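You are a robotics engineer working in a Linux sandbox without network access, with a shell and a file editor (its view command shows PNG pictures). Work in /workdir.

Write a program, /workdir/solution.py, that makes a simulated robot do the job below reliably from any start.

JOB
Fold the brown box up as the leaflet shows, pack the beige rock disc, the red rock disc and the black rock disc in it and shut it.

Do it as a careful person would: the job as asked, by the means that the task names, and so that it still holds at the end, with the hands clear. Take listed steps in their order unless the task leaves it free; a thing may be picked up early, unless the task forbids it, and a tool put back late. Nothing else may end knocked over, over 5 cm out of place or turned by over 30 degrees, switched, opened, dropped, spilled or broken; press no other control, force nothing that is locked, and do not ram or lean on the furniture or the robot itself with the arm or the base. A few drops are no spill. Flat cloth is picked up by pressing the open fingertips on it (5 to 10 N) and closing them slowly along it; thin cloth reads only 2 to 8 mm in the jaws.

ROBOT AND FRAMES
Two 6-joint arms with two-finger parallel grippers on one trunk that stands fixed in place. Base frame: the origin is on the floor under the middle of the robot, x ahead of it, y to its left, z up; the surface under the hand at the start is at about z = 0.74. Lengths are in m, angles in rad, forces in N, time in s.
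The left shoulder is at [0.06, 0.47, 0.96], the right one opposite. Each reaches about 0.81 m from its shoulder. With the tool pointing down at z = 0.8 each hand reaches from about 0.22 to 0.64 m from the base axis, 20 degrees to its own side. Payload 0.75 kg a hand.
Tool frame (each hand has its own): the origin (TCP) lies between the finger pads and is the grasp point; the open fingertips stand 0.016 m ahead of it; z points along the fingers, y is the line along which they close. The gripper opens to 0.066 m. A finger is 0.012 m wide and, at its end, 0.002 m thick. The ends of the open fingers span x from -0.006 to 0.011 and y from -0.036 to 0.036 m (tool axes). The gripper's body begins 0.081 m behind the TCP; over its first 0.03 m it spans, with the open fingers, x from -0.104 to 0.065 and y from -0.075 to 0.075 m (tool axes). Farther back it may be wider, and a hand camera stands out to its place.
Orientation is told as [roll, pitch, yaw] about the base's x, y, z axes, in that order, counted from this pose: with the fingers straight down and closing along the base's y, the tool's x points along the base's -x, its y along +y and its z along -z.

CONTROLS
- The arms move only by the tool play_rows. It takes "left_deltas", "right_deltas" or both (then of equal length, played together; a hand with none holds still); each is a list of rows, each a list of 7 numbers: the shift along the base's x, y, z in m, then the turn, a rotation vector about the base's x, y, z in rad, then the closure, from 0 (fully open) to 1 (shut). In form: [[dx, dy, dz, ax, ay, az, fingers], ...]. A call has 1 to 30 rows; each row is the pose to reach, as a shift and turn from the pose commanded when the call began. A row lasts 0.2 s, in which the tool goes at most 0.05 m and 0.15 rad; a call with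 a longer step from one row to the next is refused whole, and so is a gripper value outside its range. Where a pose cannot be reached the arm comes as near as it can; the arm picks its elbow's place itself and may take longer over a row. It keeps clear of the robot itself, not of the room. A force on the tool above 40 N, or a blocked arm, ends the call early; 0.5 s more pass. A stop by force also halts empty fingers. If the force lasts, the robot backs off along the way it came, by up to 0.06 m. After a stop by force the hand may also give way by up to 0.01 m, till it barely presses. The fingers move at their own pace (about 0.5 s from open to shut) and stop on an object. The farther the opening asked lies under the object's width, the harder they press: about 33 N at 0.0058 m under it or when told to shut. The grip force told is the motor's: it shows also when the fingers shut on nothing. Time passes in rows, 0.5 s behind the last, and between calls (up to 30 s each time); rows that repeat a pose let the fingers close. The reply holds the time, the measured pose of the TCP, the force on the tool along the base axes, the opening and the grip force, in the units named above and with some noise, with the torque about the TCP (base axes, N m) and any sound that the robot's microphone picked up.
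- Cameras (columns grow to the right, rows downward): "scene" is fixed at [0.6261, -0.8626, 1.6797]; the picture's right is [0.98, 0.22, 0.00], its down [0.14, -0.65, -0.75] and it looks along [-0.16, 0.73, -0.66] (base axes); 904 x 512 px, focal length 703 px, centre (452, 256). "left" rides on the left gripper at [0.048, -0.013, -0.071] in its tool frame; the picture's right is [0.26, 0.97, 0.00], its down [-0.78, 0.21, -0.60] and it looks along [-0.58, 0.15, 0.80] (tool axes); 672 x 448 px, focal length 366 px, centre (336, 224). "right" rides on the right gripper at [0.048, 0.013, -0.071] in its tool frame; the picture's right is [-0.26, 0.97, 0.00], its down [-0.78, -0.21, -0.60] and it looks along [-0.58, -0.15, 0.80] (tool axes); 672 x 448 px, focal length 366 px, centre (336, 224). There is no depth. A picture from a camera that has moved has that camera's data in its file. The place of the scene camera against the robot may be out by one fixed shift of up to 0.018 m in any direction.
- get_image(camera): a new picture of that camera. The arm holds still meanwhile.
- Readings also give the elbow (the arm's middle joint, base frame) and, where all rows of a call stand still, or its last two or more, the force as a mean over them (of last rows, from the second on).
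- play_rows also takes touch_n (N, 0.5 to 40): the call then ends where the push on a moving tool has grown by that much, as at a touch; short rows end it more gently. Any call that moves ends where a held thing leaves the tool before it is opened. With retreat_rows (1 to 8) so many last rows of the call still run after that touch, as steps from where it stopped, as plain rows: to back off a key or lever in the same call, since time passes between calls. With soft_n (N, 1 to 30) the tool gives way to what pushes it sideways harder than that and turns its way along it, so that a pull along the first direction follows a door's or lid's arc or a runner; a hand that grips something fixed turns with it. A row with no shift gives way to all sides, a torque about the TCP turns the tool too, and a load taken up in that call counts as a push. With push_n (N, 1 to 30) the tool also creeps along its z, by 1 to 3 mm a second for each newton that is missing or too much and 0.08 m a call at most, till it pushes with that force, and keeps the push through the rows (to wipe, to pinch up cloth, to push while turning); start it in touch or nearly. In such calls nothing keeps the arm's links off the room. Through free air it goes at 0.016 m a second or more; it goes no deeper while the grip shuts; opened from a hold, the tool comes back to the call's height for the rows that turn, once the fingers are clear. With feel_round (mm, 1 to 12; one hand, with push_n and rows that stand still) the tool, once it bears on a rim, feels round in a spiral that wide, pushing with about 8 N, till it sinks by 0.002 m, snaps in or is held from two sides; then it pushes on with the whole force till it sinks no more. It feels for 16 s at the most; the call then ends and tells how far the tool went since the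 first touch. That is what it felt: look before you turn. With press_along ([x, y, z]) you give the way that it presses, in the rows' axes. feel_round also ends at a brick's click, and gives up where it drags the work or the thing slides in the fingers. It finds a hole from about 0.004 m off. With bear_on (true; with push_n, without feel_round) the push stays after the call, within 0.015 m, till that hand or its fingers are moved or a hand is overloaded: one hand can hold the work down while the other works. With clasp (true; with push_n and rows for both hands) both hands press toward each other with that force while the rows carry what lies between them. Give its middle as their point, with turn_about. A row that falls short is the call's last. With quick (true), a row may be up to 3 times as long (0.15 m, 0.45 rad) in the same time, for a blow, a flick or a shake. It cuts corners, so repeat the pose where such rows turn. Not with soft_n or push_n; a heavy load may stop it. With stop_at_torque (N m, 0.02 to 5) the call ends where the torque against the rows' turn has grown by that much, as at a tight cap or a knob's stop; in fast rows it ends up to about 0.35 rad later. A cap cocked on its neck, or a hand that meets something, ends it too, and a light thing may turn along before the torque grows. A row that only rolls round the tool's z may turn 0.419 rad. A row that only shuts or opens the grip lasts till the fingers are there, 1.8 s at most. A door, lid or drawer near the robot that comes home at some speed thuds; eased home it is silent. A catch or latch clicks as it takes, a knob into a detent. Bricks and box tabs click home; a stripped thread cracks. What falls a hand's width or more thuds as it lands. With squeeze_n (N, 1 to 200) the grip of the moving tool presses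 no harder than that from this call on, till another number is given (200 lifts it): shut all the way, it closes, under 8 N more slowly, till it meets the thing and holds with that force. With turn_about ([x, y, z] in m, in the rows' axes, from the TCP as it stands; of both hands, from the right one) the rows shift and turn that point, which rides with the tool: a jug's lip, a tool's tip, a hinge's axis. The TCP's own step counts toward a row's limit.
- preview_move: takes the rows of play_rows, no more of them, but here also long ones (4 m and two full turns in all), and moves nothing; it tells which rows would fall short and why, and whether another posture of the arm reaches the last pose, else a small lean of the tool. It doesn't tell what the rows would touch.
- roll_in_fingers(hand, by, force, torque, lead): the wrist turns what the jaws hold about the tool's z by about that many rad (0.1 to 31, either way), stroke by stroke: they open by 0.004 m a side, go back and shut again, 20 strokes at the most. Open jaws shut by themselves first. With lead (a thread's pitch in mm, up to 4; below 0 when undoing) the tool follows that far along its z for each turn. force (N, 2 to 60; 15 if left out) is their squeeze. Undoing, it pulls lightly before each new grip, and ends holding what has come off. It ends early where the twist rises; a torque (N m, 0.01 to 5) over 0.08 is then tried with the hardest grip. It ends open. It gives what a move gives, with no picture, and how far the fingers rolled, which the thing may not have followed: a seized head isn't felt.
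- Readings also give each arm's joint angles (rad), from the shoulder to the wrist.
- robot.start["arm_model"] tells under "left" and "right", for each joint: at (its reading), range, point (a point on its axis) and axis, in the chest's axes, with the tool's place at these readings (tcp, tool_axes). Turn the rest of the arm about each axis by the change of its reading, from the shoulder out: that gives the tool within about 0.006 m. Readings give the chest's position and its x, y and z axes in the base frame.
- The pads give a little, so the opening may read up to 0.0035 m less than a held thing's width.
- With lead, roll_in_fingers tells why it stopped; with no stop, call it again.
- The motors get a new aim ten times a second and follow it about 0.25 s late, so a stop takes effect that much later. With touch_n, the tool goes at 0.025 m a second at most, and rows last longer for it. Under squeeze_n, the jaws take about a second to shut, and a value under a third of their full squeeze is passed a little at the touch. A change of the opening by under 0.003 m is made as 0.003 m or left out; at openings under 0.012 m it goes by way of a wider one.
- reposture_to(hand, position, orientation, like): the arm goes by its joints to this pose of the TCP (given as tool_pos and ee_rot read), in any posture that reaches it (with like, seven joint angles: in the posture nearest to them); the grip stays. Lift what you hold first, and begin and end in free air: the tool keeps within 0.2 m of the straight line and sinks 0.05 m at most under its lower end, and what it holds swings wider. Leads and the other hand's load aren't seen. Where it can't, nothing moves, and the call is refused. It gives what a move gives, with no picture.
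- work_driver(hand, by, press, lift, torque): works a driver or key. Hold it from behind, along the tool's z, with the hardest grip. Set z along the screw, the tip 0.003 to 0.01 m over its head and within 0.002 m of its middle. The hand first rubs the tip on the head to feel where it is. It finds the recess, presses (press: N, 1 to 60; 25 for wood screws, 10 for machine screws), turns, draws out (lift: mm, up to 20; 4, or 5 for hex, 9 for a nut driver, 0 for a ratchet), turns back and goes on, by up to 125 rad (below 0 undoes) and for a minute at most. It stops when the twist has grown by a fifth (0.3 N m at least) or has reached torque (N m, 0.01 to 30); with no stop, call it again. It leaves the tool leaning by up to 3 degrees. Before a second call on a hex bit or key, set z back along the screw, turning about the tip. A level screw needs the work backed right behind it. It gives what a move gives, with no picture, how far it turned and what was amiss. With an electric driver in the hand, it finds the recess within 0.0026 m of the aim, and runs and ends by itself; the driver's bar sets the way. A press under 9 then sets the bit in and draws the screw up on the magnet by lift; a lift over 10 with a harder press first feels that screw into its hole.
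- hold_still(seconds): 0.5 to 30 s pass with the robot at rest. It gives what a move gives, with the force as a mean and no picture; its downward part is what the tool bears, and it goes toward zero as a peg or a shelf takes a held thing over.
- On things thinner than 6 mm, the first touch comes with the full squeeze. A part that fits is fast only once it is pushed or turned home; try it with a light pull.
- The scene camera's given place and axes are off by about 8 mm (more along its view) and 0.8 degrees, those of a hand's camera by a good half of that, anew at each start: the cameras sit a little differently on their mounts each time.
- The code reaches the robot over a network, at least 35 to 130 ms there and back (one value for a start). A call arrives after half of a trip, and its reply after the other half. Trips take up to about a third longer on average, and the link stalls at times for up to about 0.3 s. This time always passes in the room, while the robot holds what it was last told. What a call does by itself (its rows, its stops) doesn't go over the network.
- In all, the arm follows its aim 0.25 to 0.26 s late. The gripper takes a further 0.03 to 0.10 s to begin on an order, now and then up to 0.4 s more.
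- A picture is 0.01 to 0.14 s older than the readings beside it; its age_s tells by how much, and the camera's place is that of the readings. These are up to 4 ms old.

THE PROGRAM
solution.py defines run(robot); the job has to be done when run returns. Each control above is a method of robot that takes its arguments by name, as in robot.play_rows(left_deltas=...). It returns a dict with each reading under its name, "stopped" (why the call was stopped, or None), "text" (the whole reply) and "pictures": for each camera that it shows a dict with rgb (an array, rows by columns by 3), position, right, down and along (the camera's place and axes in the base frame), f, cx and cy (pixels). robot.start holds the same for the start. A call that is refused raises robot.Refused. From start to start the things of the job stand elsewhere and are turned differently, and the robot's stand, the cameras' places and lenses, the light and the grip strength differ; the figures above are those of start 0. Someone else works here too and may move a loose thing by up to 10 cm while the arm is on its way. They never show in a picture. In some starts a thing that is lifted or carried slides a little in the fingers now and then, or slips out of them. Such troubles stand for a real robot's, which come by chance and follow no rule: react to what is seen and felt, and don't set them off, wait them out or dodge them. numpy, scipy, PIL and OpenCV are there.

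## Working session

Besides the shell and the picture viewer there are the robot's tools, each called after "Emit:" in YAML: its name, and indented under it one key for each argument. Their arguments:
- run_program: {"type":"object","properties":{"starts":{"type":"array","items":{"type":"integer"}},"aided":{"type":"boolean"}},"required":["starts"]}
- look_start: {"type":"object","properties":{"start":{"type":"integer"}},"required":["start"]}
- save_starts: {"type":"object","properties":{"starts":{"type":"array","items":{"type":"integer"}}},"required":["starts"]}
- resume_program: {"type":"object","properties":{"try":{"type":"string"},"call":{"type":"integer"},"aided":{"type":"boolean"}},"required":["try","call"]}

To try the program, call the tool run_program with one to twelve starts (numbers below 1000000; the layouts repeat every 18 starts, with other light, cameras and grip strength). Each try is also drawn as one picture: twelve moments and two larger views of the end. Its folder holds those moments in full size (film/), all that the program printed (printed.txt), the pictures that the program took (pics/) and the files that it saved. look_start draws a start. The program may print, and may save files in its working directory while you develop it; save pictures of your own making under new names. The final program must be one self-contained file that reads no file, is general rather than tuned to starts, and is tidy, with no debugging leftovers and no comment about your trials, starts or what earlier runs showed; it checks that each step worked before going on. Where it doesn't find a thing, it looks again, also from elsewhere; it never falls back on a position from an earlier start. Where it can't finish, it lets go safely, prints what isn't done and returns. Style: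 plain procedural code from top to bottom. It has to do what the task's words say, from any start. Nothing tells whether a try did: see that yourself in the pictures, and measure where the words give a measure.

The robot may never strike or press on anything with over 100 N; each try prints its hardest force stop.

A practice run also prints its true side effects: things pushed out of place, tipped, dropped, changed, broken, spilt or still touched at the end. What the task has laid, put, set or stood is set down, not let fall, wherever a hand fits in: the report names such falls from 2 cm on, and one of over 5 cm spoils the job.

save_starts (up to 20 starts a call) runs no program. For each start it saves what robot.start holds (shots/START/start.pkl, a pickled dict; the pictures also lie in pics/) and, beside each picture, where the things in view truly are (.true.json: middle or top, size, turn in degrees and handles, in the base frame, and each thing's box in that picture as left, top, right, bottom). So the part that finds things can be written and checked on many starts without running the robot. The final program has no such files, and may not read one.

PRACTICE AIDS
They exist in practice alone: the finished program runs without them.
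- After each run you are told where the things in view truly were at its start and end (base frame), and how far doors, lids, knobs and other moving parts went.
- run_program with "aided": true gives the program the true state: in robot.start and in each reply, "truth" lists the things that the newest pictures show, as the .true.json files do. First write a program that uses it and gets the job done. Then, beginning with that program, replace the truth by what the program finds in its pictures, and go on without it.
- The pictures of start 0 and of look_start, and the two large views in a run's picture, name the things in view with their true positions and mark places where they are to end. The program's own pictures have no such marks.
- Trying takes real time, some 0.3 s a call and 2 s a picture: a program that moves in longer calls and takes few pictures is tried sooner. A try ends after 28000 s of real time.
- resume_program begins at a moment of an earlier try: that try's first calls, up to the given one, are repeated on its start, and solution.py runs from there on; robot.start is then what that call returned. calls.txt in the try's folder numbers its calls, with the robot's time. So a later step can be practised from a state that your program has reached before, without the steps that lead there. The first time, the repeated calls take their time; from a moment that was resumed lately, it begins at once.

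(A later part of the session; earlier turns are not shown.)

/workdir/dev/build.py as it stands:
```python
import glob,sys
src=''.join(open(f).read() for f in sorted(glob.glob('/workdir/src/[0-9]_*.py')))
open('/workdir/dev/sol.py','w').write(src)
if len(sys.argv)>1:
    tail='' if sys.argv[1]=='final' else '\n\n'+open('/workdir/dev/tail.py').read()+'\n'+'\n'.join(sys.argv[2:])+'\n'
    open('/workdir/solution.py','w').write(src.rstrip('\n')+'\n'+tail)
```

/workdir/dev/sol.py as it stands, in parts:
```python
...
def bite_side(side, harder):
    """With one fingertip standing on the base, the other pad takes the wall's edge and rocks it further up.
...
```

Emit:
run_program:
  starts: [396,397,398,399,400,401,406,410]
  aided: true

```text
start 396: the program ran to its end; ended at 909 s after 436 calls; force stops 0; side effects: none; picture: runs/141_start396/film.png
truly, at the start (base frame, m): brown box middle [0.317, 0.175, 0.741], turned -45.0 degrees; rock disc middle [0.455, -0.065, 0.753], turned -164.0 degrees; brown box inside top [0.319, 0.176, 0.743], turned -45.0 degrees; rock disc middle [0.496, -0.134, 0.753], turned -149.0 degrees; rock disc middle [0.537, -0.202, 0.753], turned -134.0 degrees; brown box right front ear middle [0.341, 0.031, 0.741], turned to -0.0 degrees (shut 90.0, open 0.0); disc tray middle [0.496, -0.134, 0.744], turned -149.0 degrees; brown box front wall middle [0.259, 0.115, 0.741], turned to -0.0 degrees (shut 90.0, open 0.0); brown box back wall middle [0.376, 0.234, 0.741], turned to -0.0 degrees (shut 90.0, open 0.0); brown box left side middle [0.233, 0.258, 0.741], turned to 0.0 degrees (shut 90.0, open 0.0); brown box wall top middle [0.241, 0.098, 0.741], turned to -0.0 degrees (shut 90.0, open 0.0);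 brown box right side middle [0.402, 0.092, 0.741], turned to 0.0 degrees (shut 90.0, open 0.0); brown box inner wall middle [0.224, 0.08, 0.741], turned to 0.0 degrees (shut 90.0, open 0.0); brown box left front ear middle [0.174, 0.197, 0.741], turned to -0.0 degrees (shut 90.0, open 0.0); brown box left back ear middle [0.292, 0.316, 0.741], turned to 0.0 degrees (shut 90.0, open 0.0); brown box right back ear middle [0.459, 0.15, 0.741], turned to 0.0 degrees (shut 90.0, open 0.0)
truly, at the end (base frame, m): brown box inside top [0.323, 0.1, 0.743], turned -23.0 degrees; brown box back wall middle [0.347, 0.156, 0.763], turned to 87.2 degrees (shut 90.0, open 0.0); brown box left lid wing middle [0.24, 0.139, 0.767], turned to 90.7 degrees (shut 90.0, open 0.0); brown box lid middle [0.325, 0.105, 0.782], turned to 94.9 degrees (shut 90.0, open 0.0); brown box left side middle [0.234, 0.136, 0.763], turned to 90.6 degrees (shut 90.0, open 0.0); disc tray middle [0.496, -0.134, 0.744], turned -149.0 degrees; disc box leaflet middle [0.697, 0.435, 0.873], turned -51.0 degrees; brown box wall top middle [0.3, 0.045, 0.784], turned to 92.1 degrees (shut 90.0, open 0.0); brown box right lid wing middle [0.41, 0.067, 0.767], turned to 88.9 degrees (shut 90.0, open 0.0); brown box left front ear middle [0.236, 0.072, 0.763], turned to 89.6 degrees (shut 90.0, open 0.0); brown box right side middle [0.412, 0.061, 0.763], turned to 89.7 degrees (shut 90.0, open 0.0); brown box lid flap middle [0.303, 0.052, 0.763], turned to 84.6 degrees (shut 90.0, open 0.0); brown box inner wall middle [0.301, 0.048, 0.763], turned to 87.0 degrees (shut 90.0, open 0.0); brown box front wall middle [0.299, 0.042, 0.763], turned to 89.3 degrees (shut 90.0, open 0.0)
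truly, parts that move: brown box right front ear turns from 90 (shut) to 0 (open) degrees: -0 at the start, -59 to 142.6 on the way, 89.6 at the end; brown box front wall turns from 90 (shut) to 0 (open) degrees: -0 at the start, -1.6 to 91 on the way, 89.3 at the end; brown box back wall turns from 90 (shut) to 0 (open) degrees: -0 at the start, -0.3 to 88.8 on the way, 87.2 at the end; brown box left side turns from 90 (shut) to 0 (open) degrees: 0 at the start, 0 to 153.2 on the way, 90.6 at the end; brown box wall top turns from 90 (shut) to 0 (open) degrees: -0 at the start, -0.2 to 98.7 on the way, 92.1 at the end; brown box right side turns from 90 (shut) to 0 (open) degrees: 0 at the start, 0 to 157.3 on the way, 89.7 at the end; brown box inner wall turns from 90 (shut) to 0 (open) degrees: 0 at the start, 0 to 109.6 on the way, 87 at the end; brown box left front ear turns from 90 (shut) to 0 (open) degrees: -0 at the start, -47.1 to 147.3 on the way, 89.6 at the end
436 The box is folded, packed and shut.
436 END calls 436 t 908.6

start 397: the program ran to its end; ended at 929 s after 431 calls; force stops 0; side effects: none; picture: runs/141_start397/film.png
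truly, at the start (base frame, m): brown box middle [0.372, 0.075, 0.741], turned -69.0 degrees; rock disc middle [0.603, -0.215, 0.753], turned 17.0 degrees; brown box inside top [0.374, 0.075, 0.743], turned -69.0 degrees; rock disc middle [0.561, -0.148, 0.753], turned 32.0 degrees; rock disc middle [0.518, -0.08, 0.753], turned 47.0 degrees; brown box right front ear middle [0.336, -0.066, 0.741], turned to -0.0 degrees (shut 90.0, open 0.0); brown box right side middle [0.416, -0.035, 0.741], turned to 0.0 degrees (shut 90.0, open 0.0); disc tray middle [0.561, -0.148, 0.744], turned 32.0 degrees; brown box right back ear middle [0.492, -0.005, 0.741], turned to 0.0 degrees (shut 90.0, open 0.0); brown box front wall middle [0.295, 0.044, 0.741], turned to -0.0 degrees (shut 90.0, open 0.0); brown box wall top middle [0.272, 0.035, 0.741], turned to -0.0 degrees (shut 90.0, open 0.0); brown box inner wall middle [0.249, 0.026, 0.741], turned to -0.0 degrees (shut 90.0, open 0.0); brown box left front ear middle [0.25, 0.153, 0.741], turned to -0.0 degrees (shut 90.0, open 0.0); brown box left side middle [0.329, 0.185, 0.741], turned to 0.0 degrees (shut 90.0, open 0.0); brown box right lid wing middle [0.564, 0.034, 0.741], turned to 0.0 degrees (shut 90.0, open 0.0); brown box back wall middle [0.45, 0.105, 0.741], turned to -0.0 degrees (shut 90.0, open 0.0)
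truly, at the end (base frame, m): brown box middle [0.313, 0.096, 0.741], turned -25.0 degrees; brown box inside top [0.314, 0.097, 0.743], turned -25.0 degrees; brown box back wall middle [0.339, 0.153, 0.763], turned to 87.2 degrees (shut 90.0, open 0.0); brown box left lid wing middle [0.232, 0.139, 0.766], turned to 90.0 degrees (shut 90.0, open 0.0); brown box lid middle [0.316, 0.102, 0.782], turned to 95.5 degrees (shut 90.0, open 0.0); brown box left side middle [0.226, 0.136, 0.763], turned to 91.1 degrees (shut 90.0, open 0.0); brown box wall top middle [0.288, 0.043, 0.785], turned to 90.0 degrees (shut 90.0, open 0.0); brown box right lid wing middle [0.399, 0.062, 0.766], turned to 89.1 degrees (shut 90.0, open 0.0); brown box left front ear middle [0.226, 0.072, 0.762], turned to 89.6 degrees (shut 90.0, open 0.0); brown box right side middle [0.4, 0.055, 0.763], turned to 89.8 degrees (shut 90.0, open 0.0); brown box lid flap middle [0.292, 0.05, 0.762], turned to 84.0 degrees (shut 90.0, open 0.0); brown box inner wall middle [0.29, 0.046, 0.763], turned to 89.1 degrees (shut 90.0, open 0.0); brown box front wall middle [0.287, 0.04, 0.763], turned to 89.3 degrees (shut 90.0, open 0.0)
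truly, parts that move: brown box right front ear turns from 90 (shut) to 0 (open) degrees: -0 at the start, -61.9 to 144.9 on the way, 89.5 at the end; brown box right side turns from 90 (shut) to 0 (open) degrees: 0 at the start, 0 to 158.3 on the way, 89.8 at the end; brown box right back ear turns from 90 (shut) to 0 (open) degrees: 0 at the start, -62.3 to 151.7 on the way, 89.3 at the end; brown box front wall turns from 90 (shut) to 0 (open) degrees: -0 at the start, -1.1 to 90.6 on the way, 89.3 at the end; brown box wall top turns from 90 (shut) to 0 (open) degrees: -0 at the start, -0.2 to 98 on the way, 90 at the end; brown box inner wall turns from 90 (shut) to 0 (open) degrees: -0 at the start, -0 to 109.2 on the way, 89.1 at the end; brown box left front ear turns from 90 (shut) to 0 (open) degrees: -0 at the start, -47.9 to 147.8 on the way, 89.6 at the end; brown box left side turns from 90 (shut) to 0 (open) degrees: 0 at the start, 0 to 153.4 on the way, 91.1 at the end
431 The box is folded, packed and shut.
431 END calls 431 t 929.2

start 398: the program ran to its end; ended at 978 s after 476 calls; force stops 0; side effects: none; picture: runs/141_start398/film.png
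truly, at the start (base frame, m): brown box middle [0.322, 0.18, 0.741], turned -48.0 degrees; rock disc middle [0.471, -0.029, 0.753], turned -138.0 degrees; brown box inside top [0.323, 0.181, 0.743], turned -48.0 degrees; rock disc middle [0.539, -0.072, 0.753], turned -123.0 degrees; rock disc middle [0.606, -0.115, 0.753], turned -108.0 degrees; brown box right front ear middle [0.337, 0.035, 0.741], turned to -0.0 degrees (shut 90.0, open 0.0); brown box front wall middle [0.26, 0.124, 0.741], turned to -0.0 degrees (shut 90.0, open 0.0); disc tray middle [0.539, -0.072, 0.744], turned -123.0 degrees; brown box right side middle [0.401, 0.092, 0.741], turned to 0.0 degrees (shut 90.0, open 0.0); brown box wall top middle [0.241, 0.107, 0.741], turned to -0.0 degrees (shut 90.0, open 0.0); brown box back wall middle [0.383, 0.235, 0.741], turned to -0.0 degrees (shut 90.0, open 0.0); brown box inner wall middle [0.223, 0.091, 0.741], turned to 0.0 degrees (shut 90.0, open 0.0); brown box right back ear middle [0.462, 0.147, 0.741], turned to 0.0 degrees (shut 90.0, open 0.0); brown box left side middle [0.242, 0.268, 0.741], turned to 0.0 degrees (shut 90.0, open 0.0); brown box left front ear middle [0.179, 0.21, 0.741], turned to -0.0 degrees (shut 90.0, open 0.0); brown box left back ear middle [0.304, 0.323, 0.741], turned to 0.0 degrees (shut 90.0, open 0.0)
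truly, at the end (base frame, m): brown box middle [0.322, 0.094, 0.741], turned -22.0 degrees; brown box inside top [0.323, 0.096, 0.743], turned -22.0 degrees; brown box back wall middle [0.345, 0.153, 0.763], turned to 87.2 degrees (shut 90.0, open 0.0); brown box lid middle [0.325, 0.101, 0.782], turned to 95.0 degrees (shut 90.0, open 0.0); brown box left lid wing middle [0.239, 0.133, 0.766], turned to 90.7 degrees (shut 90.0, open 0.0); brown box left side middle [0.233, 0.13, 0.763], turned to 90.2 degrees (shut 90.0, open 0.0); brown box right lid wing middle [0.41, 0.065, 0.766], turned to 88.3 degrees (shut 90.0, open 0.0); brown box wall top middle [0.3, 0.04, 0.785], turned to 87.7 degrees (shut 90.0, open 0.0); brown box left front ear middle [0.236, 0.066, 0.763], turned to 89.5 degrees (shut 90.0, open 0.0); brown box right side middle [0.412, 0.059, 0.763], turned to 89.7 degrees (shut 90.0, open 0.0); brown box lid flap middle [0.303, 0.048, 0.763], turned to 84.5 degrees (shut 90.0, open 0.0); brown box inner wall middle [0.302, 0.044, 0.764], turned to 91.4 degrees (shut 90.0, open 0.0); disc box leaflet middle [0.706, 0.441, 0.873], turned -49.0 degrees; brown box front wall middle [0.299, 0.037, 0.763], turned to 89.3 degrees (shut 90.0, open 0.0)
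truly, parts that move: brown box right front ear turns from 90 (shut) to 0 (open) degrees: -0 at the start, -43.7 to 141.7 on the way, 89.6 at the end; brown box front wall turns from 90 (shut) to 0 (open) degrees: -0 at the start, -2.4 to 90.7 on the way, 89.3 at the end; brown box right side turns from 90 (shut) to 0 (open) degrees: 0 at the start, -0.1 to 152.7 on the way, 89.7 at the end; brown box wall top turns from 90 (shut) to 0 (open) degrees: -0 at the start, -0.2 to 98 on the way, 87.7 at the end; brown box back wall turns from 90 (shut) to 0 (open) degrees: -0 at the start, -0.3 to 89.5 on the way, 87.2 at the end; brown box inner wall turns from 90 (shut) to 0 (open) degrees: 0 at the start, 0 to 109.4 on the way, 91.4 at the end; brown box right back ear turns from 90 (shut) to 0 (open) degrees: 0 at the start, -44.2 to 151.5 on the way, 89.3 at the end; brown box left side turns from 90 (shut) to 0 (open) degrees: 0 at the start, 0 to 150.4 on the way, 90.2 at the end
476 The box is folded, packed and shut.
476 END calls 476 t 978.3

start 399: the program ran to its end; ended at 893 s after 427 calls; force stops 0; side effects: none; picture: runs/141_start399/film.png
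truly, at the start (base frame, m): brown box middle [0.357, 0.063, 0.741], turned -37.0 degrees; rock disc middle [0.443, -0.185, 0.753], turned -135.0 degrees; brown box inside top [0.358, 0.064, 0.743], turned -37.0 degrees; rock disc middle [0.512, -0.225, 0.753], turned -120.0 degrees; rock disc middle [0.582, -0.265, 0.753], turned -105.0 degrees; brown box left side middle [0.263, 0.134, 0.741], turned to 0.0 degrees (shut 90.0, open 0.0); brown box front wall middle [0.307, -0.004, 0.741], turned to -0.0 degrees (shut 90.0, open 0.0); brown box wall top middle [0.292, -0.024, 0.741], turned to -0.0 degrees (shut 90.0, open 0.0); brown box inner wall middle [0.277, -0.043, 0.741], turned to 0.0 degrees (shut 90.0, open 0.0); brown box left back ear middle [0.313, 0.2, 0.741], turned to 0.0 degrees (shut 90.0, open 0.0); brown box back wall middle [0.407, 0.129, 0.741], turned to -0.0 degrees (shut 90.0, open 0.0); brown box right side middle [0.451, -0.008, 0.741], turned to 0.0 degrees (shut 90.0, open 0.0); brown box right front ear middle [0.4, -0.076, 0.741], turned to -0.0 degrees (shut 90.0, open 0.0); disc tray middle [0.512, -0.225, 0.744], turned -120.0 degrees; brown box left lid wing middle [0.37, 0.259, 0.741], turned to 0.0 degrees (shut 90.0, open 0.0); brown box lid middle [0.454, 0.192, 0.741], turned to -0.0 degrees (shut 90.0, open 0.0)
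truly, at the end (base frame, m): brown box inside top [0.322, 0.098, 0.743], turned -25.0 degrees; brown box back wall middle [0.347, 0.153, 0.763], turned to 87.1 degrees (shut 90.0, open 0.0); disc box leaflet middle [0.651, 0.398, 0.873], turned -46.0 degrees; brown box left lid wing middle [0.239, 0.139, 0.767], turned to 88.6 degrees (shut 90.0, open 0.0); brown box lid middle [0.324, 0.102, 0.783], turned to 94.2 degrees (shut 90.0, open 0.0); brown box left side middle [0.234, 0.136, 0.763], turned to 91.3 degrees (shut 90.0, open 0.0); disc tray middle [0.512, -0.225, 0.744], turned -120.0 degrees; brown box right lid wing middle [0.407, 0.062, 0.767], turned to 89.7 degrees (shut 90.0, open 0.0); brown box wall top middle [0.297, 0.043, 0.784], turned to 92.4 degrees (shut 90.0, open 0.0); brown box left front ear middle [0.234, 0.072, 0.762], turned to 89.6 degrees (shut 90.0, open 0.0); brown box lid flap middle [0.3, 0.05, 0.765], turned to 85.3 degrees (shut 90.0, open 0.0); brown box right side middle [0.409, 0.055, 0.763], turned to 89.7 degrees (shut 90.0, open 0.0); brown box inner wall middle [0.298, 0.046, 0.763], turned to 86.6 degrees (shut 90.0, open 0.0); brown box front wall middle [0.295, 0.04, 0.763], turned to 89.3 degrees (shut 90.0, open 0.0)
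truly, parts that move: brown box left side turns from 90 (shut) to 0 (open) degrees: 0 at the start, 0 to 153.8 on the way, 91.3 at the end; brown box front wall turns from 90 (shut) to 0 (open) degrees: -0 at the start, -2.6 to 90.8 on the way, 89.3 at the end; brown box wall top turns from 90 (shut) to 0 (open) degrees: -0 at the start, -0.2 to 98.7 on the way, 92.4 at the end; brown box inner wall turns from 90 (shut) to 0 (open) degrees: 0 at the start, 0 to 109.4 on the way, 86.6 at the end; brown box left back ear turns from 90 (shut) to 0 (open) degrees: 0 at the start, -49.3 to 152.4 on the way, 89.5 at the end; brown box back wall turns from 90 (shut) to 0 (open) degrees: -0 at the start, -0.3 to 90.6 on the way, 87.1 at the end; brown box right side turns from 90 (shut) to 0 (open) degrees: 0 at the start, 0 to 156 on the way, 89.7 at the end; brown box right front ear turns from 90 (shut) to 0 (open) degrees: -0 at the start, -54.7 to 143.6 on the way, 89.5 at the end
427 The box is folded, packed and shut.
427 END calls 427 t 892.8

start 400: the program ran to its end; ended at 951 s after 469 calls; force stops 0; side effects: none; picture: runs/141_start400/film.png
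truly, at the start (base frame, m): brown box middle [0.318, 0.087, 0.741], turned -33.0 degrees; rock disc middle [0.495, -0.156, 0.753], turned -60.0 degrees; brown box inside top [0.319, 0.089, 0.743], turned -33.0 degrees; rock disc middle [0.552, -0.099, 0.753], turned -45.0 degrees; rock disc middle [0.608, -0.042, 0.753], turned -30.0 degrees; brown box lid middle [0.407, 0.222, 0.741], turned to -0.0 degrees (shut 90.0, open 0.0); brown box back wall middle [0.364, 0.157, 0.741], turned to -0.0 degrees (shut 90.0, open 0.0); brown box right lid wing middle [0.498, 0.165, 0.741], turned to 0.0 degrees (shut 90.0, open 0.0); brown box lid flap middle [0.448, 0.283, 0.741], turned to 0.0 degrees (shut 90.0, open 0.0); brown box right back ear middle [0.462, 0.091, 0.741], turned to 0.0 degrees (shut 90.0, open 0.0); brown box left lid wing middle [0.319, 0.284, 0.741], turned to 0.0 degrees (shut 90.0, open 0.0); brown box left back ear middle [0.265, 0.221, 0.741], turned to 0.0 degrees (shut 90.0, open 0.0); brown box right side middle [0.417, 0.022, 0.741], turned to 0.0 degrees (shut 90.0, open 0.0); brown box left side middle [0.219, 0.153, 0.741], turned to 0.0 degrees (shut 90.0, open 0.0); brown box front wall middle [0.272, 0.018, 0.741], turned to -0.0 degrees (shut 90.0, open 0.0); brown box right front ear middle [0.369, -0.049, 0.741], turned to -0.0 degrees (shut 90.0, open 0.0)
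truly, at the end (base frame, m): brown box middle [0.316, 0.095, 0.741], turned -25.0 degrees; brown box inside top [0.316, 0.096, 0.743], turned -25.0 degrees; brown box back wall middle [0.342, 0.152, 0.763], turned to 87.2 degrees (shut 90.0, open 0.0); brown box left lid wing middle [0.234, 0.138, 0.767], turned to 90.7 degrees (shut 90.0, open 0.0); brown box lid middle [0.319, 0.101, 0.782], turned to 94.8 degrees (shut 90.0, open 0.0); brown box left side middle [0.228, 0.135, 0.763], turned to 91.0 degrees (shut 90.0, open 0.0); disc box leaflet middle [0.65, 0.429, 0.873], turned -40.0 degrees; brown box wall top middle [0.291, 0.042, 0.784], turned to 93.2 degrees (shut 90.0, open 0.0); brown box right lid wing middle [0.401, 0.061, 0.767], turned to 88.8 degrees (shut 90.0, open 0.0); brown box left front ear middle [0.228, 0.071, 0.762], turned to 89.6 degrees (shut 90.0, open 0.0); brown box lid flap middle [0.294, 0.049, 0.763], turned to 84.7 degrees (shut 90.0, open 0.0); brown box right side middle [0.403, 0.054, 0.763], turned to 89.8 degrees (shut 90.0, open 0.0); brown box inner wall middle [0.293, 0.045, 0.763], turned to 85.8 degrees (shut 90.0, open 0.0); brown box front wall middle [0.29, 0.039, 0.763], turned to 89.3 degrees (shut 90.0, open 0.0)
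truly, parts that move: brown box lid turns from 90 (shut) to 0 (open) degrees: -0 at the start, -0 to 94.8 on the way, 94.8 at the end; brown box back wall turns from 90 (shut) to 0 (open) degrees: -0 at the start, -2.1 to 90.1 on the way, 87.2 at the end; brown box right lid wing turns from 90 (shut) to 0 (open) degrees: 0 at the start, 0 to 117.9 on the way, 88.8 at the end; brown box lid flap turns from 90 (shut) to 0 (open) degrees: 0 at the start, -17.2 to 108.6 on the way, 84.7 at the end; brown box right back ear turns from 90 (shut) to 0 (open) degrees: 0 at the start, -45.2 to 150.9 on the way, 89.3 at the end; brown box left lid wing turns from 90 (shut) to 0 (open) degrees: 0 at the start, -1.8 to 172 on the way, 90.7 at the end; brown box left back ear turns from 90 (shut) to 0 (open) degrees: 0 at the start, -39.9 to 151.2 on the way, 89.4 at the end; brown box right side turns from 90 (shut) to 0 (open) degrees: 0 at the start, 0 to 153 on the way, 89.8 at the end
469 The box is folded, packed and shut.
469 END calls 469 t 950.9

start 401: the program ran to its end; ended at 956 s after 445 calls; force stops 0; side effects: none; picture: runs/141_start401/film.png
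truly, at the start (base frame, m): brown box middle [0.335, 0.1, 0.741], turned -54.0 degrees; rock disc middle [0.61, -0.196, 0.753], turned 49.0 degrees; brown box inside top [0.337, 0.101, 0.743], turned -54.0 degrees; rock disc middle [0.539, -0.161, 0.753], turned 64.0 degrees; rock disc middle [0.467, -0.126, 0.753], turned 79.0 degrees; brown box back wall middle [0.402, 0.149, 0.741], turned to -0.0 degrees (shut 90.0, open 0.0); brown box front wall middle [0.268, 0.05, 0.741], turned to -0.0 degrees (shut 90.0, open 0.0); brown box right side middle [0.405, 0.005, 0.741], turned to 0.0 degrees (shut 90.0, open 0.0); brown box wall top middle [0.248, 0.036, 0.741], turned to -0.0 degrees (shut 90.0, open 0.0); brown box right back ear middle [0.472, 0.054, 0.741], turned to 0.0 degrees (shut 90.0, open 0.0); brown box left side middle [0.265, 0.195, 0.741], turned to 0.0 degrees (shut 90.0, open 0.0); brown box inner wall middle [0.229, 0.021, 0.741], turned to 0.0 degrees (shut 90.0, open 0.0); brown box right front ear middle [0.337, -0.046, 0.741], turned to -0.0 degrees (shut 90.0, open 0.0); brown box left back ear middle [0.332, 0.244, 0.741], turned to 0.0 degrees (shut 90.0, open 0.0); brown box left front ear middle [0.197, 0.144, 0.741], turned to -0.0 degrees (shut 90.0, open 0.0); brown box lid middle [0.465, 0.195, 0.741], turned to -0.0 degrees (shut 90.0, open 0.0)
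truly, at the end (base frame, m): brown box inside top [0.318, 0.094, 0.743], turned -25.0 degrees; brown box back wall middle [0.344, 0.149, 0.763], turned to 87.2 degrees (shut 90.0, open 0.0); brown box left lid wing middle [0.235, 0.136, 0.766], turned to 87.9 degrees (shut 90.0, open 0.0); brown box lid middle [0.32, 0.099, 0.782], turned to 95.4 degrees (shut 90.0, open 0.0); brown box left side middle [0.23, 0.133, 0.763], turned to 90.5 degrees (shut 90.0, open 0.0); disc box leaflet middle [0.67, 0.406, 0.873], turned -43.0 degrees; brown box wall top middle [0.292, 0.04, 0.784], turned to 91.1 degrees (shut 90.0, open 0.0); brown box right lid wing middle [0.403, 0.058, 0.766], turned to 89.9 degrees (shut 90.0, open 0.0); brown box left front ear middle [0.23, 0.069, 0.763], turned to 89.6 degrees (shut 90.0, open 0.0); disc tray middle [0.538, -0.161, 0.744], turned 64.0 degrees; brown box right side middle [0.405, 0.052, 0.763], turned to 89.7 degrees (shut 90.0, open 0.0); brown box lid flap middle [0.296, 0.047, 0.762], turned to 84.1 degrees (shut 90.0, open 0.0); brown box inner wall middle [0.294, 0.043, 0.763], turned to 87.9 degrees (shut 90.0, open 0.0); brown box front wall middle [0.291, 0.037, 0.763], turned to 89.3 degrees (shut 90.0, open 0.0)
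truly, parts that move: brown box back wall turns from 90 (shut) to 0 (open) degrees: -0 at the start, -0.9 to 90.6 on the way, 87.2 at the end; brown box front wall turns from 90 (shut) to 0 (open) degrees: -0 at the start, -2.1 to 90.7 on the way, 89.3 at the end; brown box right side turns from 90 (shut) to 0 (open) degrees: 0 at the start, 0 to 152.7 on the way, 89.7 at the end; brown box wall top turns from 90 (shut) to 0 (open) degrees: -0 at the start, -0.2 to 98.3 on the way, 91.1 at the end; brown box right back ear turns from 90 (shut) to 0 (open) degrees: 0 at the start, -44.3 to 150.6 on the way, 89.3 at the end; brown box left side turns from 90 (shut) to 0 (open) degrees: 0 at the start, 0 to 152.3 on the way, 90.5 at the end; brown box inner wall turns from 90 (shut) to 0 (open) degrees: 0 at the start, 0 to 109.4 on the way, 87.9 at the end; brown box right front ear turns from 90 (shut) to 0 (open) degrees: -0 at the start, -43.8 to 141.6 on the way, 89.5 at the end
445 The box is folded, packed and shut.
445 END calls 445 t 956.2

start 406: the program ran to its end; ended at 1032 s after 481 calls; force stops 0; side effects: none; picture: runs/141_start406/film.png
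truly, at the start (base frame, m): brown box middle [0.32, 0.101, 0.741], turned -53.0 degrees; rock disc middle [0.485, -0.111, 0.753], turned -156.0 degrees; brown box inside top [0.321, 0.102, 0.743], turned -53.0 degrees; rock disc middle [0.535, -0.174, 0.753], turned -141.0 degrees; rock disc middle [0.585, -0.236, 0.753], turned -126.0 degrees; brown box front wall middle [0.253, 0.051, 0.741], turned to -0.0 degrees (shut 90.0, open 0.0); brown box wall top middle [0.233, 0.036, 0.741], turned to -0.0 degrees (shut 90.0, open 0.0); brown box inner wall middle [0.214, 0.022, 0.741], turned to 0.0 degrees (shut 90.0, open 0.0); brown box right front ear middle [0.322, -0.044, 0.741], turned to -0.0 degrees (shut 90.0, open 0.0); brown box right side middle [0.391, 0.007, 0.741], turned to 0.0 degrees (shut 90.0, open 0.0); brown box left front ear middle [0.18, 0.145, 0.741], turned to -0.0 degrees (shut 90.0, open 0.0); brown box left side middle [0.249, 0.196, 0.741], turned to 0.0 degrees (shut 90.0, open 0.0); brown box back wall middle [0.386, 0.151, 0.741], turned to -0.0 degrees (shut 90.0, open 0.0); brown box right back ear middle [0.456, 0.057, 0.741], turned to 0.0 degrees (shut 90.0, open 0.0); brown box left back ear middle [0.315, 0.245, 0.741], turned to 0.0 degrees (shut 90.0, open 0.0); disc tray middle [0.535, -0.174, 0.744], turned -141.0 degrees
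truly, at the end (base frame, m): brown box inside top [0.321, 0.101, 0.743], turned -25.0 degrees; brown box back wall middle [0.347, 0.157, 0.763], turned to 87.2 degrees (shut 90.0, open 0.0); brown box left lid wing middle [0.239, 0.143, 0.767], turned to 91.4 degrees (shut 90.0, open 0.0); brown box lid middle [0.323, 0.106, 0.783], turned to 94.5 degrees (shut 90.0, open 0.0); brown box left side middle [0.233, 0.141, 0.763], turned to 91.5 degrees (shut 90.0, open 0.0); disc tray middle [0.535, -0.174, 0.744], turned -141.0 degrees; brown box wall top middle [0.295, 0.047, 0.784], turned to 92.0 degrees (shut 90.0, open 0.0); brown box right lid wing middle [0.406, 0.065, 0.767], turned to 89.0 degrees (shut 90.0, open 0.0); brown box left front ear middle [0.233, 0.076, 0.762], turned to 89.6 degrees (shut 90.0, open 0.0); brown box lid flap middle [0.299, 0.054, 0.764], turned to 85.0 degrees (shut 90.0, open 0.0); brown box right side middle [0.408, 0.059, 0.763], turned to 89.7 degrees (shut 90.0, open 0.0); brown box inner wall middle [0.297, 0.05, 0.763], turned to 87.1 degrees (shut 90.0, open 0.0); brown box front wall middle [0.294, 0.044, 0.763], turned to 89.3 degrees (shut 90.0, open 0.0)
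truly, parts that move: brown box front wall turns from 90 (shut) to 0 (open) degrees: -0 at the start, -2 to 91 on the way, 89.3 at the end; brown box wall top turns from 90 (shut) to 0 (open) degrees: -0 at the start, -0.2 to 98.7 on the way, 92 at the end; brown box inner wall turns from 90 (shut) to 0 (open) degrees: 0 at the start, 0 to 109.4 on the way, 87.1 at the end; brown box right front ear turns from 90 (shut) to 0 (open) degrees: -0 at the start, -55.7 to 147.3 on the way, 89.6 at the end; brown box right side turns from 90 (shut) to 0 (open) degrees: 0 at the start, 0 to 156.3 on the way, 89.7 at the end; brown box left front ear turns from 90 (shut) to 0 (open) degrees: -0 at the start, -49.2 to 146.8 on the way, 89.6 at the end; brown box left side turns from 90 (shut) to 0 (open) degrees: 0 at the start, 0 to 153.8 on the way, 91.5 at the end; brown box back wall turns from 90 (shut) to 0 (open) degrees: -0 at the start, -0.4 to 90.6 on the way, 87.2 at the end
481 The box is folded, packed and shut.
481 END calls 481 t 1031.6

start 410: the program ran to its end; ended at 980 s after 465 calls; force stops 1, the hardest at 40 N; side effects: none; picture: runs/141_start410/film.png
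truly, at the start (base frame, m): brown box middle [0.313, 0.075, 0.741], turned -62.0 degrees; rock disc middle [0.487, -0.065, 0.753], turned -168.0 degrees; brown box inside top [0.314, 0.076, 0.743], turned -62.0 degrees; rock disc middle [0.524, -0.136, 0.753], turned -153.0 degrees; rock disc middle [0.56, -0.207, 0.753], turned -138.0 degrees; brown box back wall middle [0.386, 0.114, 0.741], turned to -0.0 degrees (shut 90.0, open 0.0); brown box front wall middle [0.24, 0.036, 0.741], turned to -0.0 degrees (shut 90.0, open 0.0); brown box right side middle [0.369, -0.029, 0.741], turned to 0.0 degrees (shut 90.0, open 0.0); brown box right back ear middle [0.441, 0.01, 0.741], turned to 0.0 degrees (shut 90.0, open 0.0); brown box left side middle [0.257, 0.179, 0.741], turned to 0.0 degrees (shut 90.0, open 0.0); brown box lid middle [0.455, 0.151, 0.741], turned to -0.0 degrees (shut 90.0, open 0.0); brown box left back ear middle [0.33, 0.218, 0.741], turned to 0.0 degrees (shut 90.0, open 0.0); brown box wall top middle [0.218, 0.024, 0.741], turned to -0.0 degrees (shut 90.0, open 0.0); brown box right front ear middle [0.294, -0.069, 0.741], turned to -0.0 degrees (shut 90.0, open 0.0); brown box inner wall middle [0.196, 0.012, 0.741], turned to -0.0 degrees (shut 90.0, open 0.0); brown box right lid wing middle [0.508, 0.058, 0.741], turned to 0.0 degrees (shut 90.0, open 0.0)
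truly, at the end (base frame, m): brown box inside top [0.32, 0.096, 0.743], turned -24.0 degrees; brown box back wall middle [0.345, 0.152, 0.763], turned to 87.2 degrees (shut 90.0, open 0.0); brown box left lid wing middle [0.238, 0.136, 0.767], turned to 91.1 degrees (shut 90.0, open 0.0); brown box lid middle [0.322, 0.101, 0.783], turned to 94.5 degrees (shut 90.0, open 0.0); brown box left side middle [0.231, 0.133, 0.763], turned to 90.3 degrees (shut 90.0, open 0.0); disc box leaflet middle [0.656, 0.424, 0.873], turned -52.0 degrees; brown box wall top middle [0.296, 0.041, 0.784], turned to 90.7 degrees (shut 90.0, open 0.0); brown box right lid wing middle [0.406, 0.062, 0.767], turned to 90.5 degrees (shut 90.0, open 0.0); brown box left front ear middle [0.233, 0.069, 0.763], turned to 89.5 degrees (shut 90.0, open 0.0); brown box lid flap middle [0.299, 0.049, 0.764], turned to 85.0 degrees (shut 90.0, open 0.0); brown box right side middle [0.408, 0.056, 0.763], turned to 89.7 degrees (shut 90.0, open 0.0); disc tray middle [0.527, -0.139, 0.744], turned -153.0 degrees; brown box inner wall middle [0.298, 0.045, 0.763], turned to 88.3 degrees (shut 90.0, open 0.0); brown box front wall middle [0.295, 0.038, 0.763], turned to 89.3 degrees (shut 90.0, open 0.0)
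truly, parts that move: brown box back wall turns from 90 (shut) to 0 (open) degrees: -0 at the start, -0.4 to 90.2 on the way, 87.2 at the end; brown box front wall turns from 90 (shut) to 0 (open) degrees: -0 at the start, -1.7 to 90.8 on the way, 89.3 at the end; brown box right side turns from 90 (shut) to 0 (open) degrees: 0 at the start, 0 to 156.6 on the way, 89.7 at the end; brown box right back ear turns from 90 (shut) to 0 (open) degrees: 0 at the start, -57.3 to 151.8 on the way, 89.3 at the end; brown box left side turns from 90 (shut) to 0 (open) degrees: 0 at the start, 0 to 154.8 on the way, 90.3 at the end; brown box lid turns from 90 (shut) to 0 (open) degrees: -0 at the start, -0 to 94.5 on the way, 94.5 at the end; brown box left back ear turns from 90 (shut) to 0 (open) degrees: 0 at the start, -53.1 to 152.3 on the way, 89.4 at the end; brown box wall top turns from 90 (shut) to 0 (open) degrees: -0 at the start, -0.2 to 98.2 on the way, 90.7 at the end
269 Trouble while folding the front wall: stopped in row 7 (left hand): the force on the tool passed its limit at 40 N (the readings are from after the st
465 The box is folded, packed and shut.
465 END calls 465 t 979.9
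```

```bash
cd /workdir; for f in runs/141*/log.txt; do echo -n "$f: "; grep -E "click_front|heard|did not click" $f | awk '{printf "%s ", ($1==">>")?"c"$2:($1=="Trouble"?"X":$1)}'; echo -n " bites L/R: "; echo -n $(grep -c "bite_side('left'" $f) $(grep -c "bite_side('right'" $f); echo " discs $(grep -c pack_disc $f) shut calls $(grep -E 'shut\(\)' $f | cut -d' ' -f1) $(tail -1 $f)"; done; grep -B8 -A14 -m1 "limit at" runs/141_start410/log.txt | cut -c1-170; grep -h "thud" runs/141*/log.txt | head
```

```text
runs/141_start396/log.txt: 264 c267  bites L/R: 3 4 discs 3 shut calls 415 END calls 436 t 908.6
runs/141_start397/log.txt: 254 c257  bites L/R: 3 4 discs 3 shut calls 408 END calls 431 t 929.2
runs/141_start398/log.txt: 297 c300  bites L/R: 4 5 discs 3 shut calls 453 END calls 476 t 978.3
runs/141_start399/log.txt: 268 c271  bites L/R: 4 4 discs 3 shut calls 404 END calls 427 t 892.8
runs/141_start400/log.txt: 292 c295  bites L/R: 4 5 discs 3 shut calls 446 END calls 469 t 950.9
runs/141_start401/log.txt: 268 c271  bites L/R: 4 4 discs 4 shut calls 421 END calls 445 t 956.2
runs/141_start406/log.txt: 310 c313  bites L/R: 3 7 discs 3 shut calls 458 END calls 481 t 1031.6
runs/141_start410/log.txt: 267 293 c296  bites L/R: 4 4 discs 3 shut calls 442 END calls 465 t 979.9
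241 t=494 carry([0.325, 0.06, -26.002],)
      grip left 1.8 [ 1.1  0.9 -0.9]
    247 look moved [-1.4  1.8  0.2] err [1.  1.8 0. ]  cpu 1.9
    254 look moved [-1.1  0.6 -0.8] err [-0.1  2.7 -0.4] front 2(+7), left 92(-4), back 2 cpu 3.3 [0.89, 0.9, 0.89]
254 t=522 hold('left', (-10, 24), [(-80, 25)], 34, 14)
    261 look moved [ 1.7 -1.6  0.3] err [ 1.   1.1 -0.2] back 0, left 88, front 29 cpu 1.1
261 t=551 roll_front()
267 t=577 click_front()
      >> 269 play_rows stopped in row 7 (left hand): the force on the tool passed its limit at 40 N (the readings are from after the stop); the commanded pose is now the 
Trouble while folding the front wall: stopped in row 7 (left hand): the force on the tool passed its limit at 40 N (the readings are from after the stop); the commanded p
269 t=581 withdraw()
280 t=600 overlook('left', [0.324, 0.061, 0.74], np.float64(0.25576248511244015))
    283 look moved [1.  2.3 0.5] err [ 1.2  1.8 -0. ] left 90, top 70(-4), left front ear 90(-5), inner 108(+3), front 90, right 91 cpu 9.5 [0.83, 0.85, 0.94, 0.98]
283 t=603 fold_front()
284 t=603 hold('left', (-10, 24), [(-80, 25)], 34, 14)
290 t=628 roll_front()
293 t=636 click_front()
      >> 296 play_rows None ['heard: click, click']
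    301 look moved [ 1.6 -0.1 -0.1] err [ 1.2  2.7 -0.1] top 81(+9), inner 98(-8) cpu 0.5
    309 look moved [0.3 0.2 0.1] err [ 1.3  2.3 -0.1] top 92, inner 87(+3) cpu 0.4
309 t=664 fold_back()
310 t=664 take_front()
      grip right 8.5 [ 0.6 -0.1 -1.4]
```

```bash
cd /workdir; grep -A40 "pack()" runs/141_start401/log.txt | grep -v "scene\|right None" | cut -c1-170 | head -24; grep -A1 "bite_side('right'" runs/141_start406/log.txt | cut -c1-110 | grep -v "^--"
```

```text
362 t=798 pack()
363 t=798 pack_disc('beige', 0.055)
      spot beige right (array([ 612.2, -188.2,  744. ]), array([ 388.3, -127.2,    4. ]), array([2.2, 7.8]))
      grip right 40.5 [ 1.2 -0.4  2.2]
    371 look moved [-0.1  0.1 -0.1] err [-0.8  4.3  0.5]  cpu 0.5
375 t=819 overlook('right', [0.316, 0.094, 0.74], 0.3)
      spot beige right (array([280.5, 136. , 744. ]), array([-50.5,  22.8,   4. ]), array([-0.5,  3. ]))
378 t=823 pack_disc('red', 0.055)
      spot red right (array([ 540.2, -154.2,  744. ]), array([ 309. , -127.2,    4. ]), array([1.2, 6.8]))
      grip right 40.5 [0.6 2.  3.2]
    386 look moved [-1.1  0.6 -0.3] err [-0.5  4.3  0.6]  cpu 0.5
390 t=842 overlook('right', [0.315, 0.094, 0.74], 0.3)
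      spot beige right (array([280., 137., 744.]), array([-50.2,  23.1,   4. ]), array([-1.,  4.]))
      spot red right (array([366.,  93., 744.]), array([46.3, 21. ,  4. ]), array([-1.,  4.]))
393 t=845 pack_disc('black', 0.055)
      spot black right (array([ 467.2, -120.4,  744. ]), array([ 230.4, -126.9,    4. ]), array([0.2, 5.6]))
      grip right 40.3 [2.1 2.2 3.5]
      >> 399 play_rows stopped in row 5 (right hand): the held thing left the tool; the commanded pose is now the measured one []
405 t=866 pack_disc('black', 0.055)
      spot black right (array([ 465., -113.,  744.]), array([ 225.2, -121.2,    4. ]), array([1., 5.]))
103 t=198 bite_side('right', 0)
    114 look moved [-7.7  2.7  2.2] err [-2.  -2.6 -0.4]  cpu 0.6
114 t=218 bite_side('right', 6)
    125 look moved [-8.4  2.   2.6] err [-2.3 -2.8 -0.1] right 2 cpu 0.7
125 t=238 bite_side('right', 3)
    137 look moved [-8.3  1.5  2.4] err [-2.2 -2.5 -0.3] right 16 cpu 0.8
137 t=264 bite_side('right', 0)
    148 look moved [-0.2  0.1  0. ] err [-2.4 -2.5 -0.2] right 24(-3) cpu 0.6
148 t=285 bite_side('right', 0)
    158 look moved [-2.2  0.3  0.8] err [-2.2 -2.9 -0.5] right 36(-3) cpu 0.6
173 t=342 bite_side('right', 0)
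    184 look moved [-0.6 -0.1 -0.1] err [-2.7 -2.8 -0.5] right 52 cpu 0.6
184 t=365 bite_side('right', 0)
    194 look moved [-0.2  0.   0.2] err [-2.2 -2.8 -0.3] right 75 cpu 0.6
```

```bash
cd /workdir; sed -i "s/    hold('left', (-10, 24), \[(-80, 25)\], 34, 14)/    hold('left', (-10, 24), [(-80, 25)], 34, 14 - min(S['tries'], 3))/" src/6_fold.py; grep -n "34, 14" src/6_fold.py; python3 dev/build.py final; cp solution.py dev/final_v2.py; awk 'length>130' solution.py; python3 -m py_compile solution.py && python3 -m pyflakes solution.py 2>&1 | head; grep -n "open(\|pickle\|truth\|print(" solution.py; wc -l solution.py
```

```text
333:    hold('left', (-10, 24), [(-80, 25)], 34, 14 - min(S['tries'], 3))
python3.13: No module named pyflakes
520:def footprint(names, place):
691:    S['top'] = S['top'] | hulls((table > 0.5) | footprint(['base'], S['place']), 3000)
1684:        print(f'Trouble while {title}: {trouble}')
1756:            print('Not done: ' + ', '.join(undone[0] for undone in STEPS[index:]))
1758:    print('The box is folded, packed and shut.')
1758 solution.py
```

Emit:
run_program:
  starts: [420,421,422,423,424,425,426,427,428,429,430,431]

```text
start 420: the program ran to its end; ended at 1245 s after 636 calls; force stops 0; side effects: none; picture: runs/142_start420/film.png
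truly, at the start (base frame, m): brown box middle [0.382, 0.22, 0.741], turned -46.0 degrees; rock disc middle [0.558, 0.023, 0.753], turned -174.0 degrees; brown box inside top [0.383, 0.222, 0.743], turned -46.0 degrees; rock disc middle [0.587, -0.052, 0.753], turned -159.0 degrees; rock disc middle [0.616, -0.126, 0.753], turned -144.0 degrees; brown box front wall middle [0.322, 0.163, 0.741], turned to -0.0 degrees (shut 90.0, open 0.0); brown box left side middle [0.3, 0.306, 0.741], turned to 0.0 degrees (shut 90.0, open 0.0); brown box wall top middle [0.304, 0.146, 0.741], turned to -0.0 degrees (shut 90.0, open 0.0); brown box left front ear middle [0.239, 0.246, 0.741], turned to -0.0 degrees (shut 90.0, open 0.0); brown box back wall middle [0.442, 0.278, 0.741], turned to -0.0 degrees (shut 90.0, open 0.0); brown box inner wall middle [0.286, 0.129, 0.741], turned to 0.0 degrees (shut 90.0, open 0.0); brown box left back ear middle [0.36, 0.363, 0.741], turned to 0.0 degrees (shut 90.0, open 0.0); brown box right side middle [0.464, 0.135, 0.741], turned to 0.0 degrees (shut 90.0, open 0.0); brown box right front ear middle [0.402, 0.076, 0.741], turned to -0.0 degrees (shut 90.0, open 0.0); brown box right back ear middle [0.523, 0.193, 0.741], turned to 0.0 degrees (shut 90.0, open 0.0); brown box lid middle [0.498, 0.332, 0.741], turned to -0.0 degrees (shut 90.0, open 0.0)
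truly, at the end (base frame, m): brown box middle [0.298, 0.125, 0.741], turned -31.0 degrees; rock disc middle [0.266, 0.169, 0.752], turned -140.0 degrees; brown box inside top [0.299, 0.126, 0.743], turned -31.0 degrees; rock disc middle [0.346, 0.116, 0.752], turned -138.0 degrees; rock disc middle [0.289, 0.111, 0.752], turned -116.0 degrees; brown box lid flap middle [0.392, 0.28, 0.848], turned to 61.6 degrees (shut 90.0, open 0.0); brown box left lid wing middle [0.289, 0.288, 0.807], turned to 90.7 degrees (shut 90.0, open 0.0); brown box lid middle [0.372, 0.248, 0.793], turned to 24.8 degrees (shut 90.0, open 0.0); brown box right lid wing middle [0.446, 0.193, 0.807], turned to 90.4 degrees (shut 90.0, open 0.0); brown box left back ear middle [0.267, 0.213, 0.763], turned to 85.9 degrees (shut 90.0, open 0.0); brown box back wall middle [0.34, 0.195, 0.748], turned to 18.0 degrees (shut 90.0, open 0.0); brown box left side middle [0.215, 0.175, 0.763], turned to 90.9 degrees (shut 90.0, open 0.0); brown box right back ear middle [0.389, 0.136, 0.763], turned to 91.9 degrees (shut 90.0, open 0.0); brown box wall top middle [0.267, 0.075, 0.784], turned to 91.5 degrees (shut 90.0, open 0.0); brown box right side middle [0.38, 0.075, 0.763], turned to 89.3 degrees (shut 90.0, open 0.0); brown box front wall middle [0.266, 0.072, 0.763], turned to 89.3 degrees (shut 90.0, open 0.0)
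truly, parts that move: brown box front wall turns from 90 (shut) to 0 (open) degrees: -0 at the start, -2.1 to 91 on the way, 89.3 at the end; brown box left side turns from 90 (shut) to 0 (open) degrees: 0 at the start, 0 to 158 on the way, 90.9 at the end; brown box wall top turns from 90 (shut) to 0 (open) degrees: -0 at the start, -0.2 to 98.8 on the way, 91.5 at the end; brown box left front ear turns from 90 (shut) to 0 (open) degrees: -0 at the start, -63.6 to 149.3 on the way, 89.6 at the end; brown box back wall turns from 90 (shut) to 0 (open) degrees: -0 at the start, -1.2 to 80.5 on the way, 18 at the end; brown box inner wall turns from 90 (shut) to 0 (open) degrees: 0 at the start, 0 to 109 on the way, 87.6 at the end; brown box left back ear turns from 90 (shut) to 0 (open) degrees: 0 at the start, -64.1 to 151.4 on the way, 85.9 at the end; brown box right side turns from 90 (shut) to 0 (open) degrees: 0 at the start, 0 to 158.5 on the way, 89.3 at the end
Trouble while packing the discs: an arm fell short
Trouble while letting go: an arm fell short
Trouble while packing the discs: the black disc cannot be packed
Trouble while packing the discs: the black disc cannot be packed
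Trouble while packing the discs: the black disc cannot be packed
Trouble while packing the discs: the black disc cannot be packed
Trouble while packing the discs: the black disc cannot be packed
Not done: packing the discs, shutting the box

start 421: the program ran to its end; ended at 921 s after 438 calls; force stops 0; side effects: none; picture: runs/142_start421/film.png
truly, at the start (base frame, m): brown box middle [0.37, 0.091, 0.741], turned -44.0 degrees; rock disc middle [0.583, -0.309, 0.753], turned 33.0 degrees; brown box inside top [0.371, 0.093, 0.743], turned -44.0 degrees; rock disc middle [0.523, -0.256, 0.753], turned 48.0 degrees; rock disc middle [0.463, -0.203, 0.753], turned 63.0 degrees; brown box front wall middle [0.312, 0.032, 0.741], turned to -0.0 degrees (shut 90.0, open 0.0); brown box left front ear middle [0.226, 0.112, 0.741], turned to -0.0 degrees (shut 90.0, open 0.0); brown box wall top middle [0.295, 0.014, 0.741], turned to -0.0 degrees (shut 90.0, open 0.0); brown box right front ear middle [0.395, -0.052, 0.741], turned to -0.0 degrees (shut 90.0, open 0.0); brown box inner wall middle [0.278, -0.004, 0.741], turned to 0.0 degrees (shut 90.0, open 0.0); disc tray middle [0.523, -0.256, 0.744], turned 48.0 degrees; brown box left side middle [0.285, 0.174, 0.741], turned to 0.0 degrees (shut 90.0, open 0.0); brown box back wall middle [0.428, 0.151, 0.741], turned to -0.0 degrees (shut 90.0, open 0.0); brown box left back ear middle [0.342, 0.233, 0.741], turned to 0.0 degrees (shut 90.0, open 0.0); brown box right side middle [0.455, 0.009, 0.741], turned to 0.0 degrees (shut 90.0, open 0.0); brown box right back ear middle [0.512, 0.069, 0.741], turned to 0.0 degrees (shut 90.0, open 0.0)
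truly, at the end (base frame, m): brown box inside top [0.332, 0.068, 0.743], turned -24.0 degrees; disc tray middle [0.523, -0.256, 0.744], turned 48.0 degrees; brown box back wall middle [0.357, 0.124, 0.763], turned to 87.2 degrees (shut 90.0, open 0.0); brown box left lid wing middle [0.249, 0.109, 0.766], turned to 89.6 degrees (shut 90.0, open 0.0); brown box left side middle [0.244, 0.106, 0.763], turned to 91.2 degrees (shut 90.0, open 0.0); brown box lid middle [0.334, 0.073, 0.782], turned to 95.3 degrees (shut 90.0, open 0.0)
truly, parts that move: brown box front wall turns from 90 (shut) to 0 (open) degrees: -0 at the start, -1.7 to 91 on the way, 89.3 at the end; brown box left front ear turns from 90 (shut) to 0 (open) degrees: -0 at the start, -46.6 to 143.6 on the way, 89.6 at the end; brown box wall top turns from 90 (shut) to 0 (open) degrees: -0 at the start, -0.2 to 98.8 on the way, 93.4 at the end; brown box right front ear turns from 90 (shut) to 0 (open) degrees: -0 at the start, -56.6 to 144 on the way, 89.6 at the end; brown box inner wall turns from 90 (shut) to 0 (open) degrees: 0 at the start, 0 to 108.9 on the way, 85.6 at the end; brown box left side turns from 90 (shut) to 0 (open) degrees: 0 at the start, 0 to 153.1 on the way, 91.2 at the end; brown box back wall turns from 90 (shut) to 0 (open) degrees: -0 at the start, -0.4 to 90.6 on the way, 87.2 at the end; brown box left back ear turns from 90 (shut) to 0 (open) degrees: 0 at the start, -47.1 to 152.8 on the way, 89.4 at the end
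The box is folded, packed and shut.

start 422: the program ran to its end; ended at 978 s after 452 calls; force stops 0; side effects: none; picture: runs/142_start422/film.png
truly, at the start (base frame, m): brown box middle [0.325, 0.159, 0.741], turned -45.0 degrees; rock disc middle [0.553, -0.154, 0.753], turned 27.0 degrees; brown box inside top [0.326, 0.16, 0.743], turned -45.0 degrees; rock disc middle [0.499, -0.095, 0.753], turned 42.0 degrees; rock disc middle [0.446, -0.035, 0.753], turned 57.0 degrees; brown box right front ear middle [0.348, 0.015, 0.741], turned to -0.0 degrees (shut 90.0, open 0.0); disc tray middle [0.499, -0.095, 0.744], turned 42.0 degrees; brown box front wall middle [0.266, 0.1, 0.741], turned to -0.0 degrees (shut 90.0, open 0.0); brown box right side middle [0.408, 0.075, 0.741], turned to 0.0 degrees (shut 90.0, open 0.0); brown box wall top middle [0.248, 0.083, 0.741], turned to -0.0 degrees (shut 90.0, open 0.0); brown box back wall middle [0.384, 0.218, 0.741], turned to -0.0 degrees (shut 90.0, open 0.0); brown box inner wall middle [0.231, 0.066, 0.741], turned to 0.0 degrees (shut 90.0, open 0.0); brown box left side middle [0.242, 0.243, 0.741], turned to 0.0 degrees (shut 90.0, open 0.0); brown box right back ear middle [0.467, 0.134, 0.741], turned to 0.0 degrees (shut 90.0, open 0.0); brown box left front ear middle [0.181, 0.182, 0.741], turned to -0.0 degrees (shut 90.0, open 0.0); brown box left back ear middle [0.3, 0.301, 0.741], turned to 0.0 degrees (shut 90.0, open 0.0)
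truly, at the end (base frame, m): brown box inside top [0.321, 0.098, 0.743], turned -24.0 degrees; brown box back wall middle [0.346, 0.153, 0.763], turned to 87.2 degrees (shut 90.0, open 0.0); brown box left lid wing middle [0.239, 0.138, 0.766], turned to 89.3 degrees (shut 90.0, open 0.0); brown box lid middle [0.324, 0.102, 0.782], turned to 95.2 degrees (shut 90.0, open 0.0); disc box leaflet middle [0.635, 0.492, 0.873], turned -45.0 degrees; brown box left side middle [0.233, 0.135, 0.763], turned to 90.9 degrees (shut 90.0, open 0.0); brown box wall top middle [0.297, 0.043, 0.784], turned to 91.0 degrees (shut 90.0, open 0.0); brown box right lid wing middle [0.407, 0.063, 0.766], turned to 89.0 degrees (shut 90.0, open 0.0); brown box right side middle [0.409, 0.057, 0.763], turned to 89.7 degrees (shut 90.0, open 0.0); brown box lid flap middle [0.3, 0.05, 0.762], turned to 84.3 degrees (shut 90.0, open 0.0); brown box inner wall middle [0.299, 0.046, 0.763], turned to 88.1 degrees (shut 90.0, open 0.0); brown box front wall middle [0.296, 0.04, 0.763], turned to 89.3 degrees (shut 90.0, open 0.0)
truly, parts that move: brown box right front ear turns from 90 (shut) to 0 (open) degrees: -0 at the start, -58.3 to 144.3 on the way, 89.6 at the end; brown box front wall turns from 90 (shut) to 0 (open) degrees: -0 at the start, -1.7 to 91.1 on the way, 89.3 at the end; brown box right side turns from 90 (shut) to 0 (open) degrees: 0 at the start, 0 to 157.1 on the way, 89.7 at the end; brown box wall top turns from 90 (shut) to 0 (open) degrees: -0 at the start, -0.5 to 98.1 on the way, 91 at the end; brown box back wall turns from 90 (shut) to 0 (open) degrees: -0 at the start, -0.4 to 89.7 on the way, 87.2 at the end; brown box inner wall turns from 90 (shut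) to 0 (open) degrees: 0 at the start, -0.2 to 109.5 on the way, 88.1 at the end; brown box left side turns from 90 (shut) to 0 (open) degrees: 0 at the start, 0 to 158.4 on the way, 90.9 at the end; brown box right back ear turns from 90 (shut) to 0 (open) degrees: 0 at the start, -58.7 to 152.6 on the way, 89.3 at the end
The box is folded, packed and shut.

start 423: the program ran to its end; ended at 941 s after 447 calls; force stops 0; side effects: none; picture: runs/142_start423/film.png
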